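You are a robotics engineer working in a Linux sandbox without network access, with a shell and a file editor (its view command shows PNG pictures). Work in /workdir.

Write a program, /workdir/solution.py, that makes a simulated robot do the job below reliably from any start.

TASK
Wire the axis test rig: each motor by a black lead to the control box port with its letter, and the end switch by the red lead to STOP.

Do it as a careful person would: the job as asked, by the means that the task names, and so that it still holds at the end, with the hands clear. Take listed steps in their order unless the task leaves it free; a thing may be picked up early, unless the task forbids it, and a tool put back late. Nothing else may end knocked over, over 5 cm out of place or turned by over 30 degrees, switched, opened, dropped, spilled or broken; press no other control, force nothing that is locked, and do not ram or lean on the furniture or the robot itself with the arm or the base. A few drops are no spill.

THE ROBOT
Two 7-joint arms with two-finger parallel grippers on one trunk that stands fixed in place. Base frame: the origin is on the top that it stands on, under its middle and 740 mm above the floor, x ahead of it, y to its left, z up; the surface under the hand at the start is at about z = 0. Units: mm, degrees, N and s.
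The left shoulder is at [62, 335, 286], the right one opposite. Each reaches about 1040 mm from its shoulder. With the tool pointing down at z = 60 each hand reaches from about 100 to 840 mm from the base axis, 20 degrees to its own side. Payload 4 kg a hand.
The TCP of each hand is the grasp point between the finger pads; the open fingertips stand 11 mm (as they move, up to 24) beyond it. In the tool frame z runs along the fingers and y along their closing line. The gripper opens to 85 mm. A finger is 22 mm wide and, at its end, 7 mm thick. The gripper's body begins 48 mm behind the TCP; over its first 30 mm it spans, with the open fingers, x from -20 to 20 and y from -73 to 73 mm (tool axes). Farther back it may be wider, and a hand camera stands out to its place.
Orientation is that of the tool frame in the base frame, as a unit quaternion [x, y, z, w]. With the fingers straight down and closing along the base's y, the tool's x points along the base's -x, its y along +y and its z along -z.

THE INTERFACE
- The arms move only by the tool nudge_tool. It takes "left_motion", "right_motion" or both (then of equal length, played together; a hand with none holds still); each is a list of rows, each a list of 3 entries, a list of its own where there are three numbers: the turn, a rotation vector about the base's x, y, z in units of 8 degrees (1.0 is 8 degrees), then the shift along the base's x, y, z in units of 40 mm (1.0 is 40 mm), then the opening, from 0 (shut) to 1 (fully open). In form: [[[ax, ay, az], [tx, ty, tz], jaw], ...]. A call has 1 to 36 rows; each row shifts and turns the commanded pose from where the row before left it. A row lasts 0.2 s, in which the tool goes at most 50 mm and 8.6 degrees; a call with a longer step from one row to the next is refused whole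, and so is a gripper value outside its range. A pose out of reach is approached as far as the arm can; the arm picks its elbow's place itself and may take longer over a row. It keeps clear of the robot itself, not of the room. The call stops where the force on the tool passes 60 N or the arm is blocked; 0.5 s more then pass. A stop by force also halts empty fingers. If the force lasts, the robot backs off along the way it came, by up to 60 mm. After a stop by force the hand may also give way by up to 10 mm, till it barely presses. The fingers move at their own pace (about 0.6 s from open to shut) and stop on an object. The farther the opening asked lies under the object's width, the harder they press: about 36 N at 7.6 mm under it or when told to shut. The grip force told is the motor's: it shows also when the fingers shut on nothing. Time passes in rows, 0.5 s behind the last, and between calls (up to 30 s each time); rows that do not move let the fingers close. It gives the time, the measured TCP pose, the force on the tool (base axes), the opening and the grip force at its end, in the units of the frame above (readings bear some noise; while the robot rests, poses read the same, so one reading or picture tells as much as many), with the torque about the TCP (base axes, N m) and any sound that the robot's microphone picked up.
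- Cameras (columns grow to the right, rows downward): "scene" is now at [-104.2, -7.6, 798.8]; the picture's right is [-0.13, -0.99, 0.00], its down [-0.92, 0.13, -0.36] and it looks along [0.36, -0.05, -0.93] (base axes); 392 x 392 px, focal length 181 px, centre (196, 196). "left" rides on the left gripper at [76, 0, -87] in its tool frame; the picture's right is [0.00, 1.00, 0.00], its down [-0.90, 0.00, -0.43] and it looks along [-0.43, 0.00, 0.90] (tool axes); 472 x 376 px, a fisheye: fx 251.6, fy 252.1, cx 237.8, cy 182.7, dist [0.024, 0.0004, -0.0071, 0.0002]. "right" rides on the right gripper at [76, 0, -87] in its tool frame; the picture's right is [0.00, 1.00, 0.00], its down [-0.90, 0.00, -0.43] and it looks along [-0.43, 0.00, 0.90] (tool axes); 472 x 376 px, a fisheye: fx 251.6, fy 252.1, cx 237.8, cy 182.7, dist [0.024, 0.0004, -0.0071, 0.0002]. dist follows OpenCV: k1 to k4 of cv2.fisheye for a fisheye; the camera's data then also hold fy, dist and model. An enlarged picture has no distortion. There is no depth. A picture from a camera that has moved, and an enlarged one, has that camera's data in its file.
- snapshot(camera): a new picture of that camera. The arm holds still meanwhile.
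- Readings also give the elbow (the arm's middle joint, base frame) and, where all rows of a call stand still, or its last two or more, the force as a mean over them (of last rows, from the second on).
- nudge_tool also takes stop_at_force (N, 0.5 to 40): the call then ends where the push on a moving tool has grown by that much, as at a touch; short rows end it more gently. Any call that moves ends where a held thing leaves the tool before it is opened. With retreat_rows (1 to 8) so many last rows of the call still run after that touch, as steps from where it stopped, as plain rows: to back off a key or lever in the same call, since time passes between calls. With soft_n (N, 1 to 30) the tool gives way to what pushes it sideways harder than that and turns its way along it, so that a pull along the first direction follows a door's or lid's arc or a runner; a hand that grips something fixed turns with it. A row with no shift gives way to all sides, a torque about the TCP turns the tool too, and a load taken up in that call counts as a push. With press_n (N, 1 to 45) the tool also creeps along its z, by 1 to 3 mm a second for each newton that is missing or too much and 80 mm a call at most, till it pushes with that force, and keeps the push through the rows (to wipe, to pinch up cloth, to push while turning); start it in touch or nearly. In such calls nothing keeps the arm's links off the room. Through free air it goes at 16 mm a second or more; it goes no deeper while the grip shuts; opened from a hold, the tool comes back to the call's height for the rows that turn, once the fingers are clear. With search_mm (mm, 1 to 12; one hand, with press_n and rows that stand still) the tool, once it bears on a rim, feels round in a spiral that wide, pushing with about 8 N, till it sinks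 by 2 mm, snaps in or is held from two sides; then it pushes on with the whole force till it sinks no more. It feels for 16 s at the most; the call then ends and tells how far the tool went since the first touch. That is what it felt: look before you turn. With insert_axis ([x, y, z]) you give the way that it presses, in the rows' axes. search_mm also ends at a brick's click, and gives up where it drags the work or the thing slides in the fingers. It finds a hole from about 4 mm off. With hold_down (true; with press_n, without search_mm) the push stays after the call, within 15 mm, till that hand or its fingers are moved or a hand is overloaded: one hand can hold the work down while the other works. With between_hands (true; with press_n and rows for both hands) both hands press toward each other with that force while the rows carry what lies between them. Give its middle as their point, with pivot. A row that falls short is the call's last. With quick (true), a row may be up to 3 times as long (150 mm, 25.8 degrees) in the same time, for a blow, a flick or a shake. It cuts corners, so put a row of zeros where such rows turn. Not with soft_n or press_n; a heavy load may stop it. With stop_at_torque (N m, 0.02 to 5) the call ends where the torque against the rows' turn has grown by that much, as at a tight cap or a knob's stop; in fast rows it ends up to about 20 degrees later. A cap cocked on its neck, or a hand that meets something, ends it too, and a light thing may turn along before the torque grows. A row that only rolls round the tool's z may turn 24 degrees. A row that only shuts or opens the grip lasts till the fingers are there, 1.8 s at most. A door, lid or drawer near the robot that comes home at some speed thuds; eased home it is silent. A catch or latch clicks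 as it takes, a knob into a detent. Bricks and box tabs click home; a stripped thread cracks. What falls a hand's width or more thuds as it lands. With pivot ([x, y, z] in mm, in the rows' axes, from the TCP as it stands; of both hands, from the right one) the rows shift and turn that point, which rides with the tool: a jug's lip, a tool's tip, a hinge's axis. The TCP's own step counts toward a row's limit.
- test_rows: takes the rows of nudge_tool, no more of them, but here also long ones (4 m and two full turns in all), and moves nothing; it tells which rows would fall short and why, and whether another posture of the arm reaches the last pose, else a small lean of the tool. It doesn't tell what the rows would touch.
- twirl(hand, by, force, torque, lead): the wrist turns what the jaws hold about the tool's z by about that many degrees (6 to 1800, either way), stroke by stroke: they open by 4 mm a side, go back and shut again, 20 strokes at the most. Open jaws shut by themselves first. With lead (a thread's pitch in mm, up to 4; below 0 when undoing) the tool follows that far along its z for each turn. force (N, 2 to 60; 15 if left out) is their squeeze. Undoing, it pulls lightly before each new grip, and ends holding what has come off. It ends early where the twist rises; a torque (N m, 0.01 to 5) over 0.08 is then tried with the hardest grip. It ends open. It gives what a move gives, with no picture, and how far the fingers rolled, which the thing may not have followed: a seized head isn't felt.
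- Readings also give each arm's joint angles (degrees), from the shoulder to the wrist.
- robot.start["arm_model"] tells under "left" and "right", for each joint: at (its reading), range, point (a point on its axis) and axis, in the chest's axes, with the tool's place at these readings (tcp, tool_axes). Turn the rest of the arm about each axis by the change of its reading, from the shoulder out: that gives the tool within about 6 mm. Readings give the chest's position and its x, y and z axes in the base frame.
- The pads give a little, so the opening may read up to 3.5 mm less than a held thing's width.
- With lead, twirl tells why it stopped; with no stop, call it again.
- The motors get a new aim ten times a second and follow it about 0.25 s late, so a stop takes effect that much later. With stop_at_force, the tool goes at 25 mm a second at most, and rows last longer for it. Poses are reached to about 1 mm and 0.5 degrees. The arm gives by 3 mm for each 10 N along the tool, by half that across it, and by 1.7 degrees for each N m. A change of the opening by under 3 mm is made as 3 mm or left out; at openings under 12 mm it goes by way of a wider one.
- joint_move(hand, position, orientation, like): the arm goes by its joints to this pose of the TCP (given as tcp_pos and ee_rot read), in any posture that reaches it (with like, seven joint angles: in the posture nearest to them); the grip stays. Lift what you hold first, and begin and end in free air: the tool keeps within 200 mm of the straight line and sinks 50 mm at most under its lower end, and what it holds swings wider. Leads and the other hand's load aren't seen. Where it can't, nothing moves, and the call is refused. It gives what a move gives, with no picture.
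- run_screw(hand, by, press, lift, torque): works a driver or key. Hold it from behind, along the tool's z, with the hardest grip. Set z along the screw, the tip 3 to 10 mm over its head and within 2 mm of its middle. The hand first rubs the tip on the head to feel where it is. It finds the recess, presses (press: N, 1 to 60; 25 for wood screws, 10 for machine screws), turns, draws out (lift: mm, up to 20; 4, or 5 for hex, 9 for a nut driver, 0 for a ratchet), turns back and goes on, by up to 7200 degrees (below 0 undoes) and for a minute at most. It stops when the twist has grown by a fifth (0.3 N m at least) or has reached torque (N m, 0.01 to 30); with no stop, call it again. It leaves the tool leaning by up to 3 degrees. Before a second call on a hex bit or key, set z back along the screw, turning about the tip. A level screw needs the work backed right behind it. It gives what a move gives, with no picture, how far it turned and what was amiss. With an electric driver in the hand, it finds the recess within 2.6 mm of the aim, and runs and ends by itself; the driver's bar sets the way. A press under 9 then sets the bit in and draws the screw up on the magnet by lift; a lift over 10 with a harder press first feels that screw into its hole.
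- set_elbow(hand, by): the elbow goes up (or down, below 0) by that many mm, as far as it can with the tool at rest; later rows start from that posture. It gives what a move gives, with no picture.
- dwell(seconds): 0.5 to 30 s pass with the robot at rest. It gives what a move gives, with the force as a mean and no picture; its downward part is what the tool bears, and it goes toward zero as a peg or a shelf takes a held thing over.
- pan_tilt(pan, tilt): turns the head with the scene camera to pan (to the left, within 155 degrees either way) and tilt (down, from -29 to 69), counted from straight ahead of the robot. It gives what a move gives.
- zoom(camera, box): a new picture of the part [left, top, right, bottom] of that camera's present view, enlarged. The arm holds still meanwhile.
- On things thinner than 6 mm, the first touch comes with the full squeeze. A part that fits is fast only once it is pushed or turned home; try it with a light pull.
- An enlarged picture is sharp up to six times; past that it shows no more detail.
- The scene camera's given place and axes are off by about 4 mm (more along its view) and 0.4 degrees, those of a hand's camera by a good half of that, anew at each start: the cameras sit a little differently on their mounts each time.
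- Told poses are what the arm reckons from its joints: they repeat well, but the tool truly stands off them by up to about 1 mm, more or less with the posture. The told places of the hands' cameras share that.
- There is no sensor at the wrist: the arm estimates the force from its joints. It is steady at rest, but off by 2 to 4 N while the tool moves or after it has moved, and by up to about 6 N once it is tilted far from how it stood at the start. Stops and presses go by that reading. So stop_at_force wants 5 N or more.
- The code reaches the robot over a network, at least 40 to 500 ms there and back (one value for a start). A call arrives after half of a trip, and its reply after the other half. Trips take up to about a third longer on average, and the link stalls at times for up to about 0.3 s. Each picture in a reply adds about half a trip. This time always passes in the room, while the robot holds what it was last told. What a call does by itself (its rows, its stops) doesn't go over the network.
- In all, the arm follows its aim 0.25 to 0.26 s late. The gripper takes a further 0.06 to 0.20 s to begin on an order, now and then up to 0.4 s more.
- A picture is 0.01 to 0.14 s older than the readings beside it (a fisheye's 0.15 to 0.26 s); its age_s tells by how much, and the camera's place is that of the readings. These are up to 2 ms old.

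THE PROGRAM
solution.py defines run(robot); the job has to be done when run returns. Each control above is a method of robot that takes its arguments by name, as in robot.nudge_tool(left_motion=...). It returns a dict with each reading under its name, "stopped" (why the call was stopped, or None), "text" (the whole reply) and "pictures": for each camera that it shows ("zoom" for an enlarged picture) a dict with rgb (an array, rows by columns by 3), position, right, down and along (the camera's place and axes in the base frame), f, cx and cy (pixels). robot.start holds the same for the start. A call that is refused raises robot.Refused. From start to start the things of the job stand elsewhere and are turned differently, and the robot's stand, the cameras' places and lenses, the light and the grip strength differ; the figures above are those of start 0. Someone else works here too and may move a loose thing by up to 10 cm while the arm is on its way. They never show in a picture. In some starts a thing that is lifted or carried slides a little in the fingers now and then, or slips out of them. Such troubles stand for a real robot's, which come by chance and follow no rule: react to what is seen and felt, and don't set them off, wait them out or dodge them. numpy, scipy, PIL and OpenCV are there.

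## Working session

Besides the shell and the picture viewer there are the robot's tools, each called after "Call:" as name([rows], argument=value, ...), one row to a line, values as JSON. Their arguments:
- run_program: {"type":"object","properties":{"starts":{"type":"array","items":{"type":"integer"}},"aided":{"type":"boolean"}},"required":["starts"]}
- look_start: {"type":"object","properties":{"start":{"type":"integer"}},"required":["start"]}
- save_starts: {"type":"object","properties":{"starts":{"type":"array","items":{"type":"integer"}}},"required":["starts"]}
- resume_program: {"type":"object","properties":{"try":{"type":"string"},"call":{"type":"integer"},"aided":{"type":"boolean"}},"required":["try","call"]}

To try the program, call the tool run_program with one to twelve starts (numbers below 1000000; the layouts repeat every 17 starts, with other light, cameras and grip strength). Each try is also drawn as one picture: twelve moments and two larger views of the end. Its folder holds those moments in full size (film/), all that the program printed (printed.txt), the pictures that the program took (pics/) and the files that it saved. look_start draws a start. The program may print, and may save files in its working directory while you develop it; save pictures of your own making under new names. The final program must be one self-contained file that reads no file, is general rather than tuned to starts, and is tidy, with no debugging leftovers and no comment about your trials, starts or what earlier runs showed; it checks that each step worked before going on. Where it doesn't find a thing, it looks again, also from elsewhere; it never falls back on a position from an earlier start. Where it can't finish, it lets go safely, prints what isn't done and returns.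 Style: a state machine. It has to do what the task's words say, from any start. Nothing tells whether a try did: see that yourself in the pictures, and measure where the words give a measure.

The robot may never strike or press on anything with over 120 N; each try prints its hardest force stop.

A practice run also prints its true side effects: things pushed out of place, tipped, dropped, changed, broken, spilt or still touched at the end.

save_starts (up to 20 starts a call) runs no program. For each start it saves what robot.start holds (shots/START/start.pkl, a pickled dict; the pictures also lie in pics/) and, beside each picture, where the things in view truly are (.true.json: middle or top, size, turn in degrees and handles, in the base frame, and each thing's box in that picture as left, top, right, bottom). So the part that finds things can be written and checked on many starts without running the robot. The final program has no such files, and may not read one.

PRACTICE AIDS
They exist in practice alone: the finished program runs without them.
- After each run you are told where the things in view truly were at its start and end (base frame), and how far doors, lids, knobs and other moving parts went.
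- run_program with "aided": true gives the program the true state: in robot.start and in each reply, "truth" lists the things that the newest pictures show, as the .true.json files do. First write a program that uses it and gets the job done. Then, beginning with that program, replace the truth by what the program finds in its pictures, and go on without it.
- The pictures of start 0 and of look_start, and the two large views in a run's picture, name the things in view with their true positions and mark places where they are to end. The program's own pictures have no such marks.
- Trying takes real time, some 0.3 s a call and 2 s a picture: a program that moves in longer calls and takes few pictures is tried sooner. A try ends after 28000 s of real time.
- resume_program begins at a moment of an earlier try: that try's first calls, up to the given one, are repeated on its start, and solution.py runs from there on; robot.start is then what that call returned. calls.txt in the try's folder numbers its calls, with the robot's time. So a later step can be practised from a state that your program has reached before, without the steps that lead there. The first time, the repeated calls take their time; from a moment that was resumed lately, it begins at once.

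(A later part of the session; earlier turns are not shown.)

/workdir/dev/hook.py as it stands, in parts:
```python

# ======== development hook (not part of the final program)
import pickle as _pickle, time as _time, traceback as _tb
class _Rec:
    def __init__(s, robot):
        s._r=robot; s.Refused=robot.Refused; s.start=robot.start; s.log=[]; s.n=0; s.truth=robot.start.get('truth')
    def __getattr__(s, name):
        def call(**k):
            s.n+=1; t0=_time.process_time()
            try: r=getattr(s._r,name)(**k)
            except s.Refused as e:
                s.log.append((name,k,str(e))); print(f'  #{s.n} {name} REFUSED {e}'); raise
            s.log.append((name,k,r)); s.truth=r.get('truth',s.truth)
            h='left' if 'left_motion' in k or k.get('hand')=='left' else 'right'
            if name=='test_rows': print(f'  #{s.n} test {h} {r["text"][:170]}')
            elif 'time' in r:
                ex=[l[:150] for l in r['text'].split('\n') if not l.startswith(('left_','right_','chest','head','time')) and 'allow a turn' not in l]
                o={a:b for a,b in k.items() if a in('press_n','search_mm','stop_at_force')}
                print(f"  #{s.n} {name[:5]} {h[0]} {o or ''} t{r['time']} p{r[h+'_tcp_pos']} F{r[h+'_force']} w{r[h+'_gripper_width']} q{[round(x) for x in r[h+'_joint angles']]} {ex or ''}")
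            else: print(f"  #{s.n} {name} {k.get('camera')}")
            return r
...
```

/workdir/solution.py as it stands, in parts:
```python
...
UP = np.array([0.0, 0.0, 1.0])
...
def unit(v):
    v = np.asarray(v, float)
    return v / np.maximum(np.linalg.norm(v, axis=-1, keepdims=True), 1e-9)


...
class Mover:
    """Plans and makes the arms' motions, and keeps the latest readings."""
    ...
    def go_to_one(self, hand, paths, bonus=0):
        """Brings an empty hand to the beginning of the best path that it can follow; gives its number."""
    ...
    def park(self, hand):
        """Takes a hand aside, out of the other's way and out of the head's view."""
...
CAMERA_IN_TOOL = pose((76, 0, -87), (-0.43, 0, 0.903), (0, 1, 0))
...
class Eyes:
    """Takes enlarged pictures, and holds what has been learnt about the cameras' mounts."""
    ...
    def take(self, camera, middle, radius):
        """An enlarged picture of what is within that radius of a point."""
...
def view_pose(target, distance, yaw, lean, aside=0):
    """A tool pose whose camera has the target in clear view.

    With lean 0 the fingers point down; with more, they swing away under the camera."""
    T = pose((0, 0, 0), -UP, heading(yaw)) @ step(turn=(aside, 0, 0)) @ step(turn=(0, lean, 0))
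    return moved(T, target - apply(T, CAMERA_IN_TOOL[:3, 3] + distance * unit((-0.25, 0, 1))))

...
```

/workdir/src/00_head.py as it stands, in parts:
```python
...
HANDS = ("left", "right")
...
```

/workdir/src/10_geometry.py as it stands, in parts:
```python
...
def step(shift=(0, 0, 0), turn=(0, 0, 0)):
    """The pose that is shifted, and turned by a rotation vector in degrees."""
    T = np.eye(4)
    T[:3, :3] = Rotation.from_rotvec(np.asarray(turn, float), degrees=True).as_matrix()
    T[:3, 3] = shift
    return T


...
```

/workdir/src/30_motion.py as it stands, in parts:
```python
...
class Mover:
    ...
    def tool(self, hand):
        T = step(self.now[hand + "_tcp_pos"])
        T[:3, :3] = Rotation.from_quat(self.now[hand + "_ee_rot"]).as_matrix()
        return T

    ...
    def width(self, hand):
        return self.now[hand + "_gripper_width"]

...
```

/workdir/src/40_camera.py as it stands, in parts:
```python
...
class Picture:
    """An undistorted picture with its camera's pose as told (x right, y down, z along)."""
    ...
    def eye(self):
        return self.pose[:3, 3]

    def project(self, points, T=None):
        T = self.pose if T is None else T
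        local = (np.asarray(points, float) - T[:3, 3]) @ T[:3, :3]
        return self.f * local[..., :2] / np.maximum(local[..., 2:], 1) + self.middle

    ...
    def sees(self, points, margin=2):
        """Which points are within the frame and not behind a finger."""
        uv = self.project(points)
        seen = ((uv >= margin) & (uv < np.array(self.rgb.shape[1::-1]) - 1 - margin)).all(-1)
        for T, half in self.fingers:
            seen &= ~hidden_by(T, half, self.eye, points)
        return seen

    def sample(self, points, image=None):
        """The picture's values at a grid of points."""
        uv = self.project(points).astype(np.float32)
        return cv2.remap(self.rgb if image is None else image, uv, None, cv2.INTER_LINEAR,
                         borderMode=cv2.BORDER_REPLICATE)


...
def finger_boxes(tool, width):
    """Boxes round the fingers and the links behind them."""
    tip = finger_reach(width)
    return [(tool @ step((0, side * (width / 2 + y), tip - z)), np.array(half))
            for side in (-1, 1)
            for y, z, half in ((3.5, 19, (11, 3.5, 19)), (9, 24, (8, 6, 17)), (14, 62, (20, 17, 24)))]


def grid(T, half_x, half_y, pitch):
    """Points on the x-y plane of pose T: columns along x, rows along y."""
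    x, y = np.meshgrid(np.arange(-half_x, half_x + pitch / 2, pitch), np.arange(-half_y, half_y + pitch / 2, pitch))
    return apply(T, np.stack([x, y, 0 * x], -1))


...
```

View /workdir/dev/a.png

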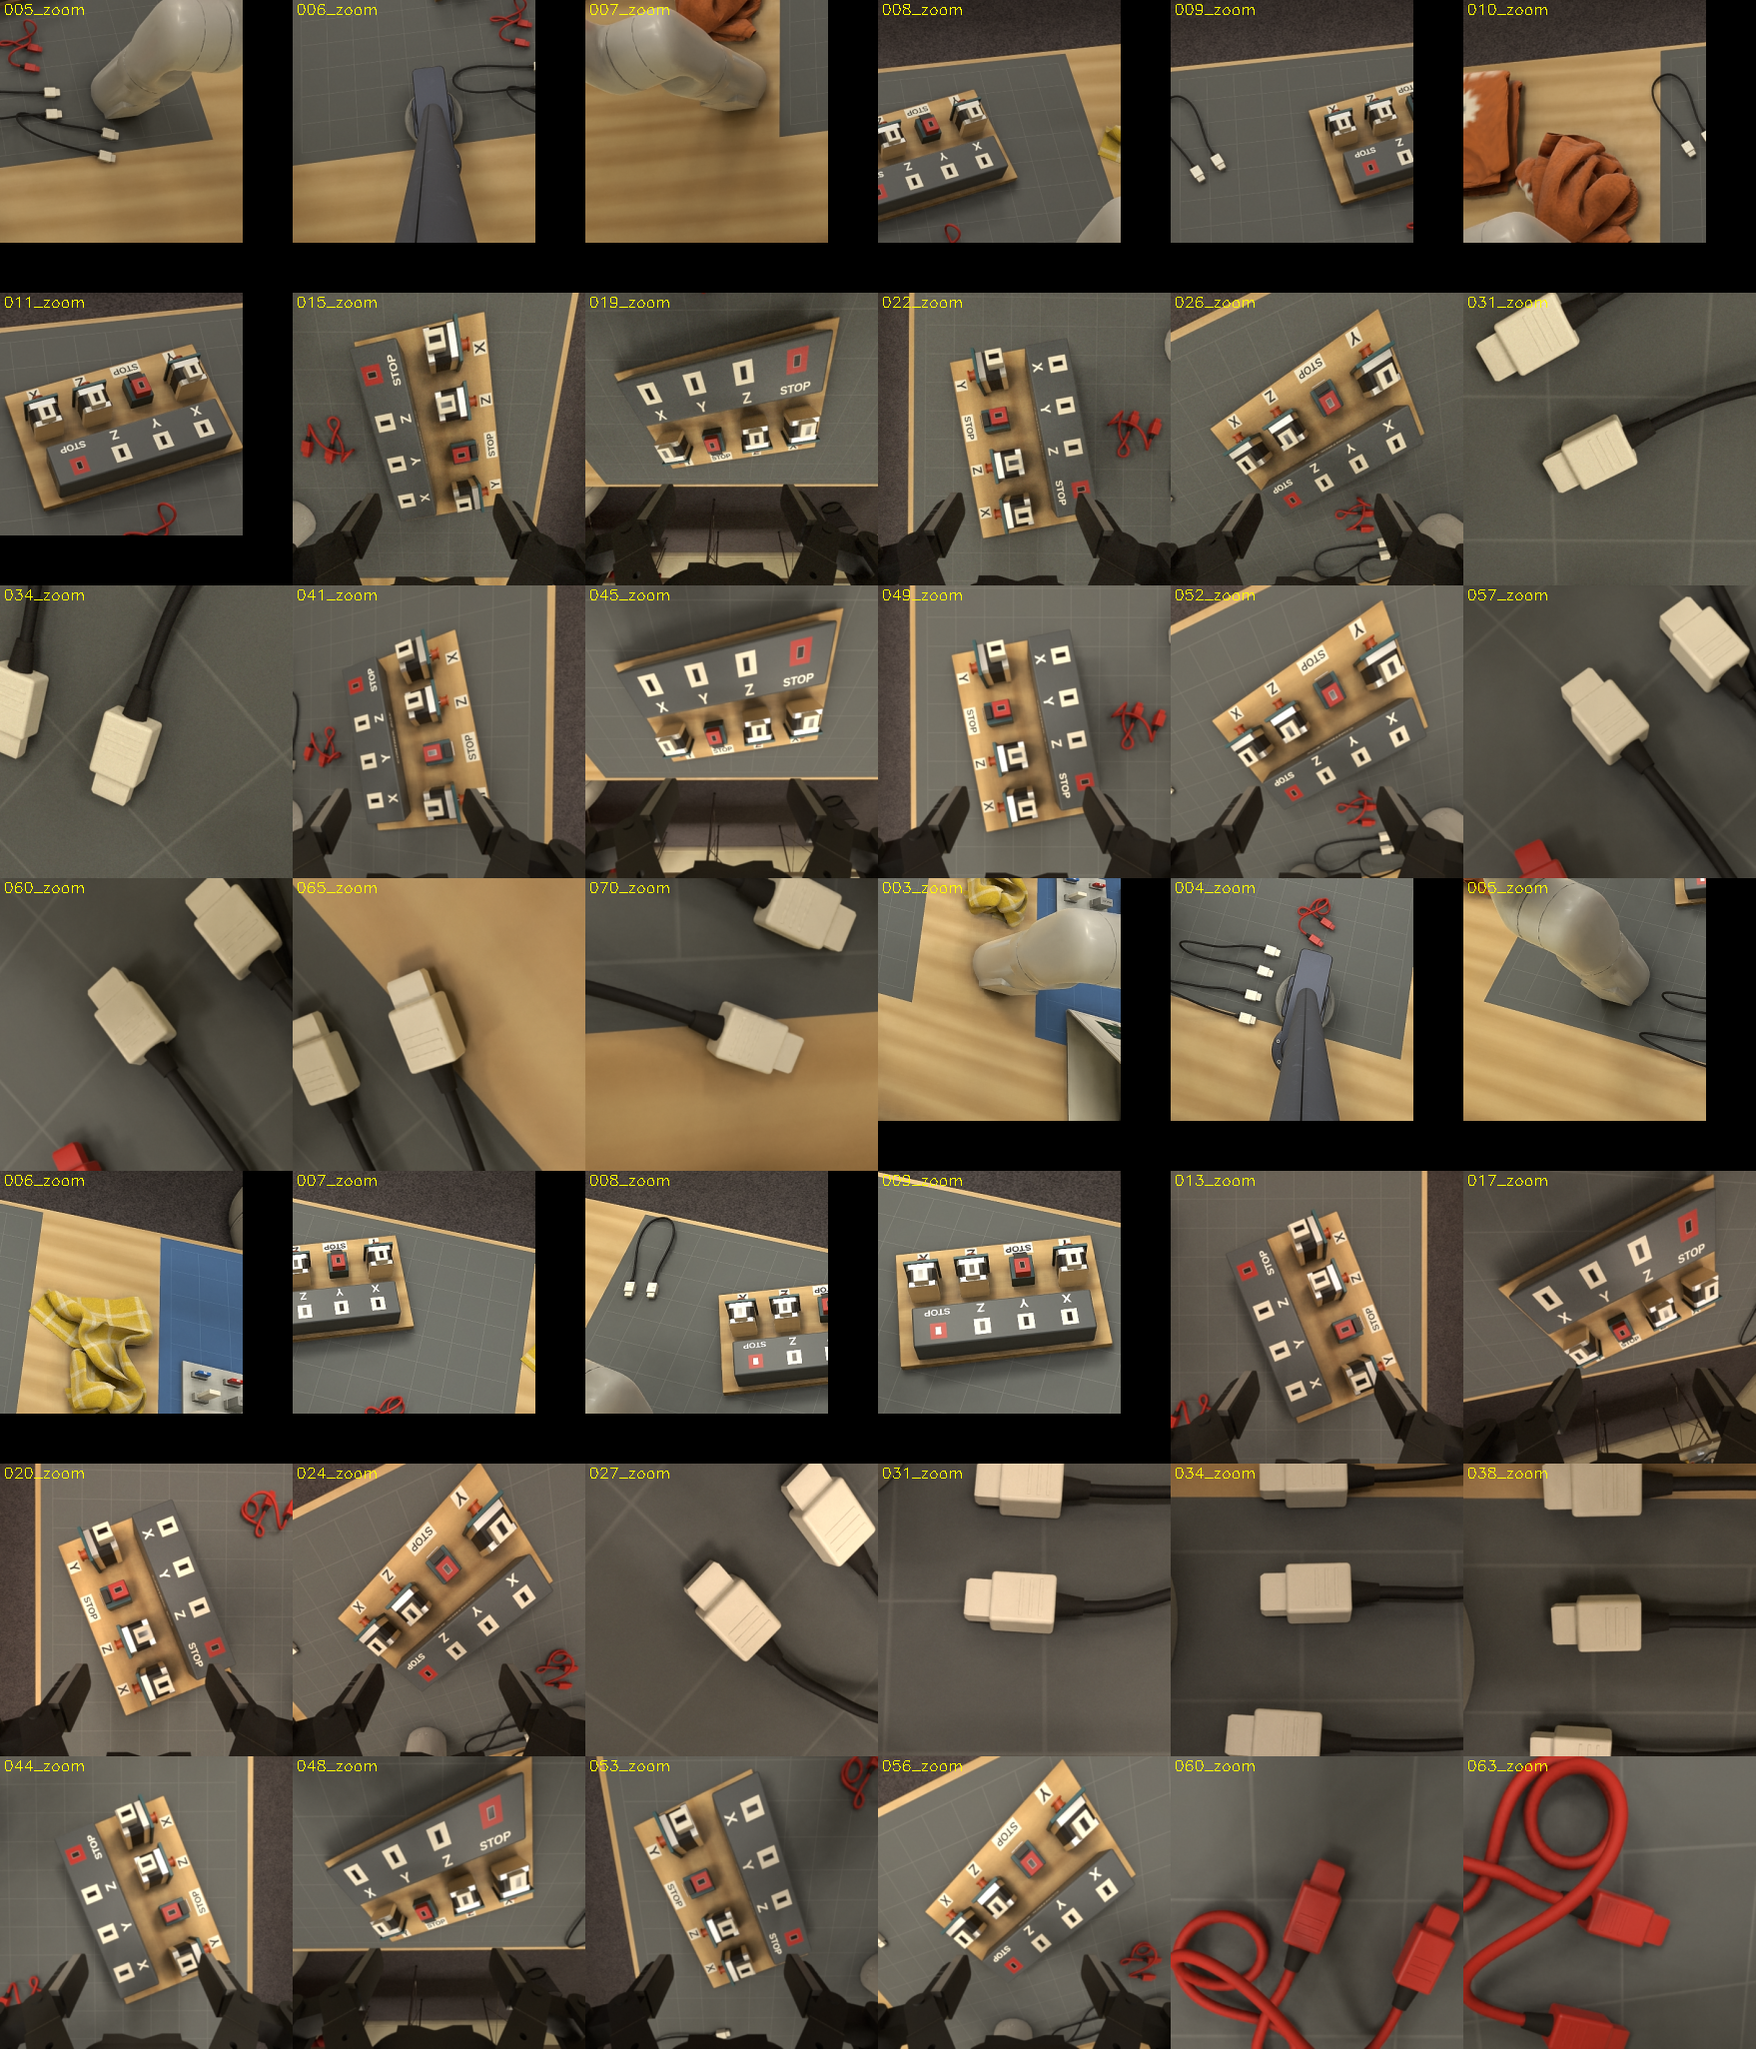

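```bash
cd /workdir; cat > dev/data.py <<'E'
import pickle, glob, time, sys
exec(''.join(open(f).read() for f in sorted(glob.glob('/workdir/src/*.py'))))
np.set_printoptions(precision=2,suppress=True,linewidth=200)
class FakeMover(Mover):
    def __init__(s, now): s.now=now
def load(run):
    start,log=pickle.load(open(f'/workdir/runs/{run}/log.pkl','rb'))
    fixes={c:np.eye(4) for c in('scene','left','right')}
    pics=[]; now=start
    for n,(name,k,r) in enumerate(log,1):
        if isinstance(r,str): continue
        if 'left_tcp_pos' in r: now=r
        if name=='zoom':
            p=Picture(k['camera'],r['pictures']['zoom'],fixes); m=FakeMover(now)
            for h in HANDS: p.fingers+=finger_boxes(m.tool(h),m.width(h))
            p.n=n; p.truth=r.get('truth'); p.m=m; p.box=k['box']
            pics.append(p)
    return start,pics,fixes
def save(path,img,sc=1):
    img=np.clip(img,0,255).astype(np.uint8)
    if img.ndim==3: img=img[...,::-1]
    cv2.imwrite(path,cv2.resize(img,None,fx=sc,fy=sc,interpolation=cv2.INTER_CUBIC) if sc!=1 else img)
def tile(ims,cols):
    ims=[i if i.ndim==3 else np.dstack([i]*3) for i in ims]
    H=max(i.shape[0] for i in ims)+2; W=max(i.shape[1] for i in ims)+2
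    M=np.zeros(((len(ims)+cols-1)//cols*H,cols*W,3),np.float32)
    for k,i in enumerate(ims): M[k//cols*H:k//cols*H+i.shape[0],k%cols*W:k%cols*W+i.shape[1]]=i
    return M
E
cat > dev/v1.py <<'E'
from data import *
start,pics,fixes=load('011_start4')
rig=[t for t in start['truth'] if t['name']=='axis test rig'][0]
R=step((*rig['centre'][:2],0),(0,0,rig['yaw']))
S=[(-90,67,56),(-30,67,56),(30,67,56),(90,67,56),(-109,-21,67.5),(-35,-31,50),(38,-21,67.5),(110,-21,67.5)]
ims=[]
for p in pics[6:]:
    if p.f>900 and p.camera!='scene': continue
    print(p.n,p.camera,p.f,p.eye)
    for s in S: ims.append(p.sample(grid(R@step(s),22,22,.25))[::-1])
save('/workdir/dev/a.png',tile(ims,8))
E
cd dev; python v1.py
```

```text
10 scene 921.2 [-105.8  -15.5  798.8]
13 left 262.2 [198.4 -32.  284. ]
16 left 259.2 [123.8   7.7 280.8]
19 left 260.9 [250.3  23.1 275.5]
22 left 260.7 [212.4  -5.7 284.1]
40 right 259.8 [250.9  -8.3 274. ]
43 right 258.6 [124.6   6.6 279.2]
46 right 260.4 [198.2  45.7 282.2]
49 right 259.4 [214.7  -5.8 282.4]
```

View /workdir/dev/a.png

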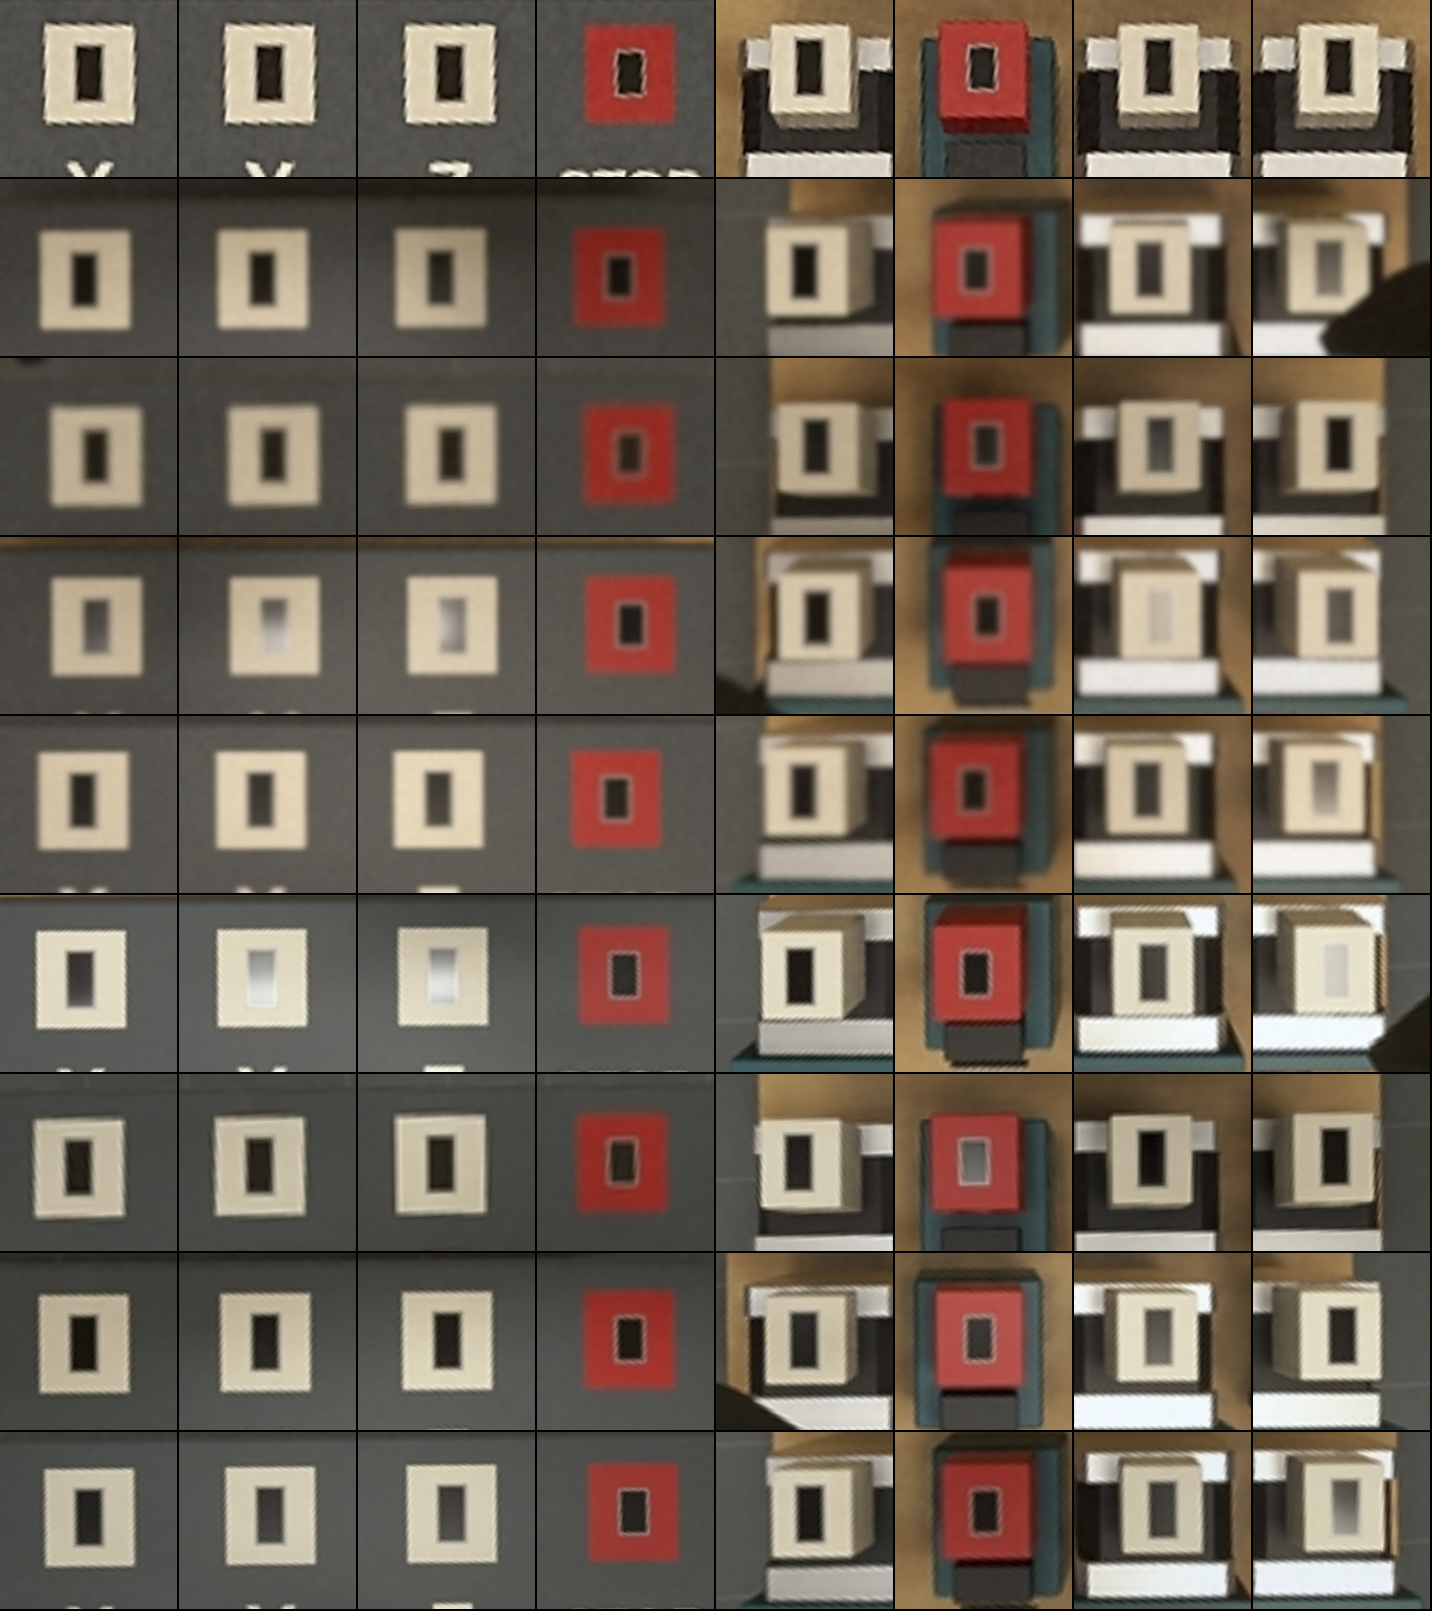

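```bash
cd /workdir; cat > src/45_topview.py <<'E'

# ---------------------------------------------------------------- views from above

def ramp(value, low, high):
    return np.clip((value - low) / (high - low), 0, 1)


def disc(diameter):
    return cv2.getStructuringElement(cv2.MORPH_ELLIPSE, (int(diameter) | 1,) * 2)


def redness(rgb):
    return (rgb[..., 0] - rgb[..., 1]) / (rgb[..., 0] + rgb[..., 1] + 16)


class TopView:
    """Pictures laid onto a level plane, and how much each cell looks white, red and black."""

    def __init__(self, pictures, middle, half, pitch):
        self.points = grid(step(middle), *half, pitch)
        self.pitch = pitch
        self.rgb = np.zeros(self.points.shape, np.float32)
        nearest = np.full(self.points.shape[:2], np.inf)
        for picture in pictures:
            off = np.abs(picture.project(self.points) / picture.rgb.shape[1::-1] - 0.5).max(-1)
            better = (off < nearest) & (off < 0.495)
            better[better] = picture.sees(self.points[better])
            self.rgb[better], nearest[better] = picture.sample(self.points)[better], off[better]
        self.seen = np.isfinite(nearest)
        self.rgb[~self.seen] = np.median(self.rgb[self.seen], axis=0) if self.seen.any() else 0
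        smooth = cv2.GaussianBlur(self.rgb, (0, 0), 0.7 / pitch)
        r, _, b = smooth.transpose(2, 0, 1) + 8
        ground = cv2.morphologyEx(b, cv2.MORPH_OPEN, disc(30 / pitch))
        self.marks = {
            "white": ramp(b / ground, 1.15, 1.5) * ramp(b / r, 0.48, 0.6),
            "red": ramp(redness(smooth), 0.27, 0.4),
            "black": ramp(1 - r / cv2.morphologyEx(r, cv2.MORPH_CLOSE, disc(12 / pitch)), 0.15, 0.4)}

    def at(self, image, points):
        """The values of an image of this view under the points."""
        cells = (np.asarray(points)[..., :2] - self.points[0, 0, :2]) / self.pitch
        return ndimage.map_coordinates(image, [cells[..., 1], cells[..., 0]], order=1)


def peaks(image, apart, least):
    """Rows and columns of an image's local maxima, the highest first."""
    rows, columns = np.nonzero((image >= cv2.dilate(image, disc(2 * apart))) & (image > least))
    found = []
    for k in np.argsort(-image[rows, columns]):
        if all(np.hypot(rows[k] - r, columns[k] - c) > apart for r, c in found):
            found.append((rows[k], columns[k]))
    return found
E
cat > dev/v2.py <<'E'
from data import *
ims=[]
for run in sys.argv[1:]:
    start,pics,fixes=load(run)
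    t=time.time(); V=TopView(pics[:6],(240,0,8),(410,520),1.5); print(time.time()-t)
    ims+= [V.rgb.transpose(1,0,2)[::-1,::-1], 255*np.dstack([np.maximum(V.marks['red'],V.marks['white']),V.marks['white'],np.maximum(V.marks['black'],V.marks['white'])]).transpose(1,0,2)[::-1,::-1]]
save('/workdir/dev/a.png',tile(ims,2))
E
cd dev; python v2.py 011_start0 011_start1 011_start13
```

```text
0.9853286743164062
0.910590648651123
0.8234868049621582
```

View /workdir/dev/a.png

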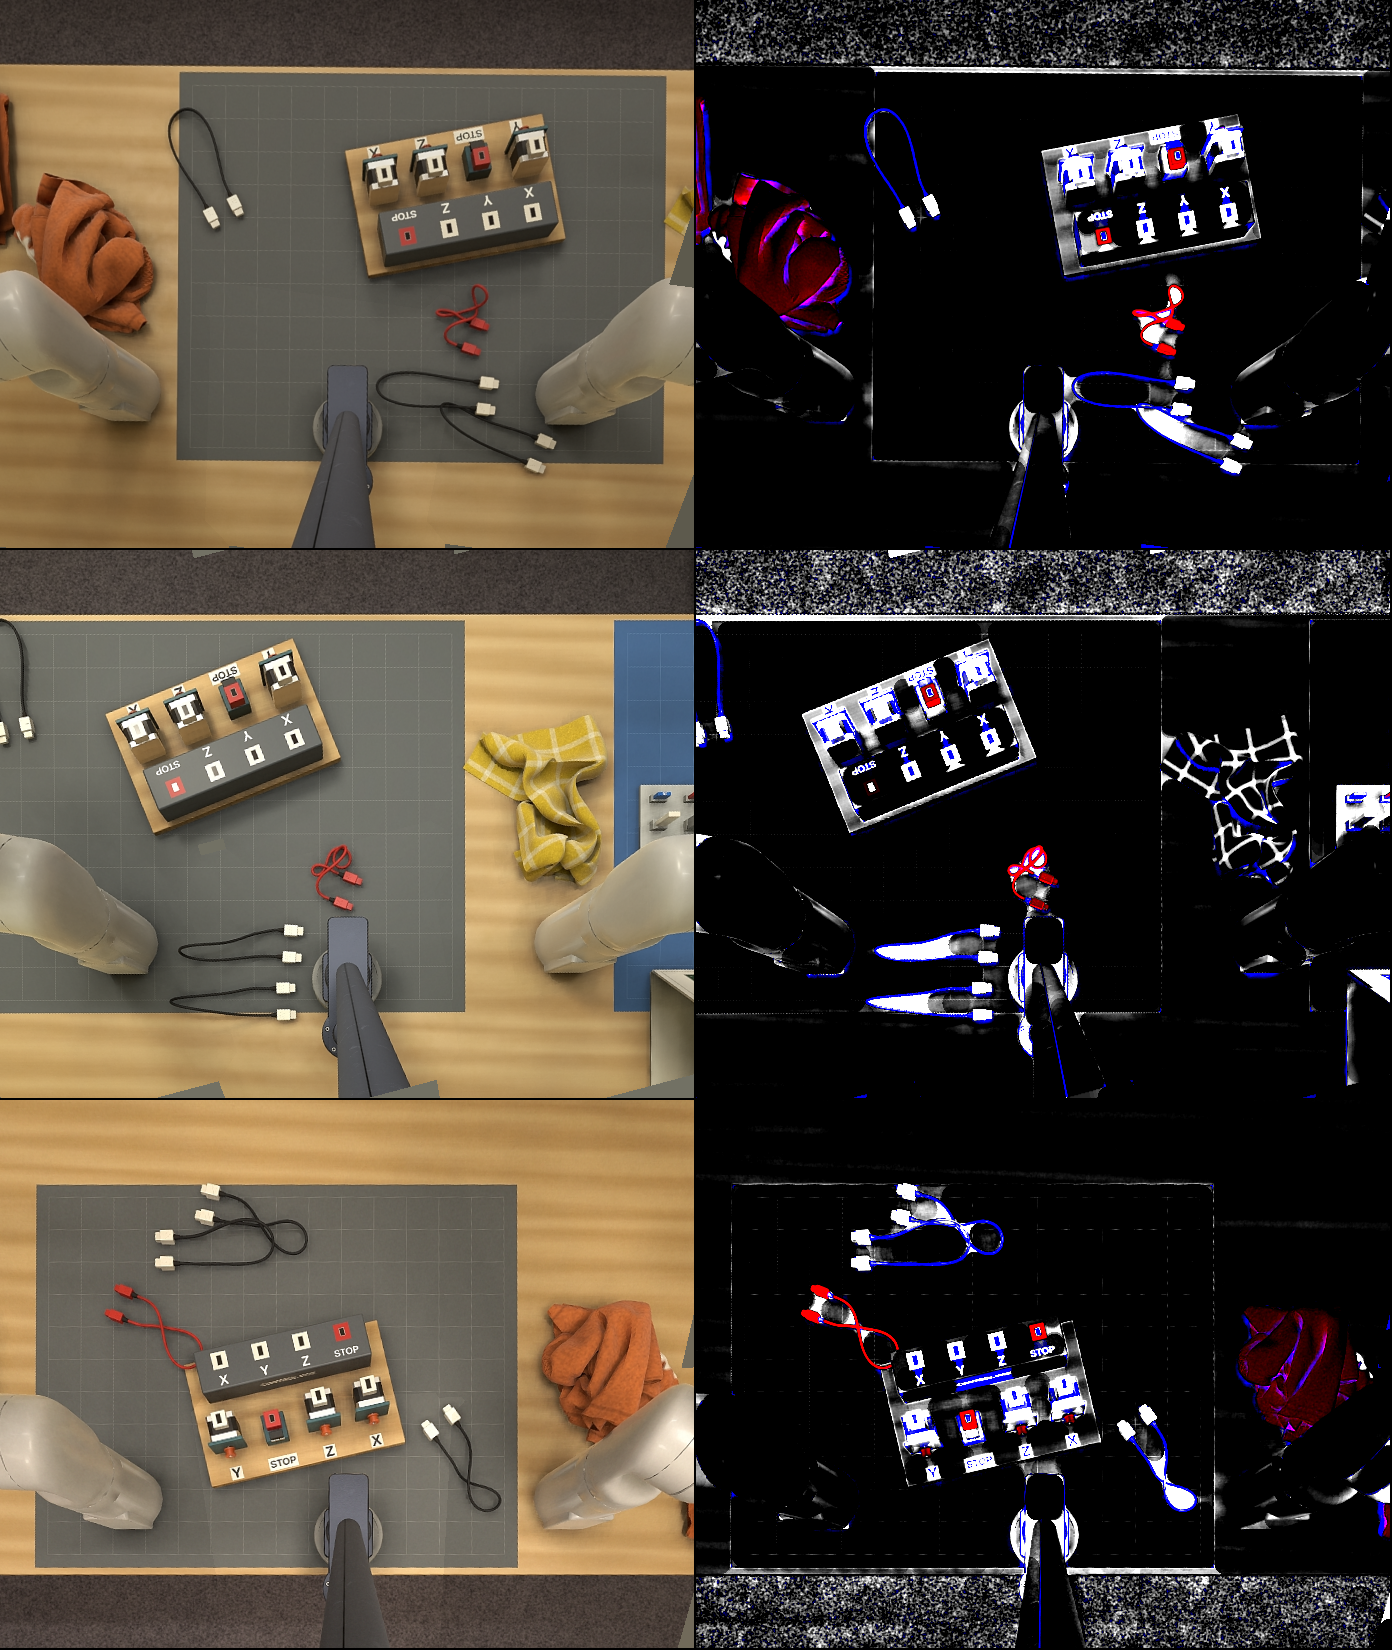

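```bash
cd /workdir; python - <<'E'
import re
s=open('src/45_topview.py').read()
s=s.replace('''    return (rgb[..., 0] - rgb[..., 1]) / (rgb[..., 0] + rgb[..., 1] + 16)''','''    """High for red, also under glare; low for orange, wood and grey."""
    r, g, b = np.moveaxis(rgb, -1, 0)
    return (r - g - 1.5 * np.maximum(g - b, 0)) / (r + 20)''')
s=s.replace('''        ground = cv2.morphologyEx(b, cv2.MORPH_OPEN, disc(30 / pitch))
''','''        ground = cv2.medianBlur(smooth[..., 2].astype(np.uint8), min(int(70 / pitch) | 1, 255)) + 8.0
''')
s=s.replace('ramp(b / ground, 1.15, 1.5) * ramp(b / r, 0.48, 0.6)','ramp(b / ground, 1.2, 1.5) * ramp(b / r, 0.52, 0.64)')
s=s.replace('ramp(redness(smooth), 0.27, 0.4)','ramp(redness(smooth), 0.17, 0.35)')
open('src/45_topview.py','w').write(s)
E
cat > dev/collect2.py <<'E'
def run(robot):
    m=Mover(robot); e=Eyes(robot,m)
    T=robot.start['truth']
    rig=[t for t in T if t['name']=='axis test rig'][0]
    R=step((*rig['centre'][:2],35),(0,0,rig['yaw'])); m.things=[(R,np.array([150,95,35]))]
    for h in HANDS: m.park(h)
    for x in (30,430):
        for y in (-400,0,400): e.take('scene',np.array([x,y,0.]),240)
    c=R[:3,3]+UP*22
    e.take('scene',c,170)
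    for h in HANDS:
        for yaw,lean in ((90,20),(0,-5),(270,20),(180,0)):
            opts=[(dy,dl,a,d) for dy in (0,-25,25) for dl in (0,-15,15) for a in (0,-15,15) for d in (230,280)]
            P=np.array([view_pose(c,d,yaw+dy,lean+dl,a) for dy,dl,a,d in opts])
            try: k=m.go_to_one(h,P[:,None],np.array([-abs(dy)/100-abs(dl)/50-abs(a)/60-(d-230)/200 for dy,dl,a,d in opts]))
            except Setback as w: print(w); continue
            e.take(h,c,150)
        pl=[t for t in T if 'switch plug' in t['name']][:1]+[t for t in T if 'motor plug' in t['name'] and (t['centre'][1]>50)==(h=='left')][:1]
        for t in pl:
            p=np.array(t['centre'])
            opts=[(y,l,a) for y in range(0,360,45) for l in (0,-20,20,35) for a in (0,-20,20)]
            last=None
            for j in range(2):
                P=np.array([view_pose(p,190,*o) for o in opts])
                bonus=-np.array([abs(o[1])+abs(o[2]) for o in opts])/100
                if last is not None: bonus=bonus+np.minimum(np.degrees(np.arccos(np.clip(unit((P@CAMERA_IN_TOOL)[:,:3,3]-p)@last,-1,1))),35)/15
                try: k=m.go_to_one(h,P[:,None],bonus)
                except Setback as w: print(w); continue
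                last=unit(e.take(h,p,45).eye-p)
        m.park(h)
E
python - <<'E'
s=open('/workdir/dev/hook.py').read()
s=s.replace("# ======== development hook (not part of the final program)\n","""# ======== development hook (not part of the final program)
import builtins as _b
_dbg=open('debug.txt','w',buffering=1)
def dbg(*a): _b.print(*a,file=_dbg)
def print(*a): _b.print(*a); dbg('>>',*a)
""")
s=s.replace("print(f'  #","dbg(f'  #").replace('print(f"  #','dbg(f"  #')
open('/workdir/dev/hook.py','w').write(s)
E
cat src/*.py dev/collect2.py dev/hook.py > solution.py; cd dev;  python v2.py 011_start0 011_start1 011_start13; cat ../runs/011_start0/calls.txt | head -20
```

```text
0.8924813270568848
0.8104252815246582
0.8155002593994141
1 0.1 s test_rows
2 3.3 s nudge_tool
3 6.0 s joint_move
4 6.2 s zoom
5 6.4 s zoom
6 6.7 s zoom
7 6.9 s zoom
8 7.2 s zoom
9 7.4 s zoom
10 7.6 s zoom
11 8.0 s test_rows
12 13.9 s nudge_tool
13 14.1 s zoom
14 14.4 s test_rows
15 22.3 s nudge_tool
16 22.4 s zoom
17 22.8 s test_rows
18 26.1 s nudge_tool
19 26.2 s zoom
20 26.6 s test_rows
```

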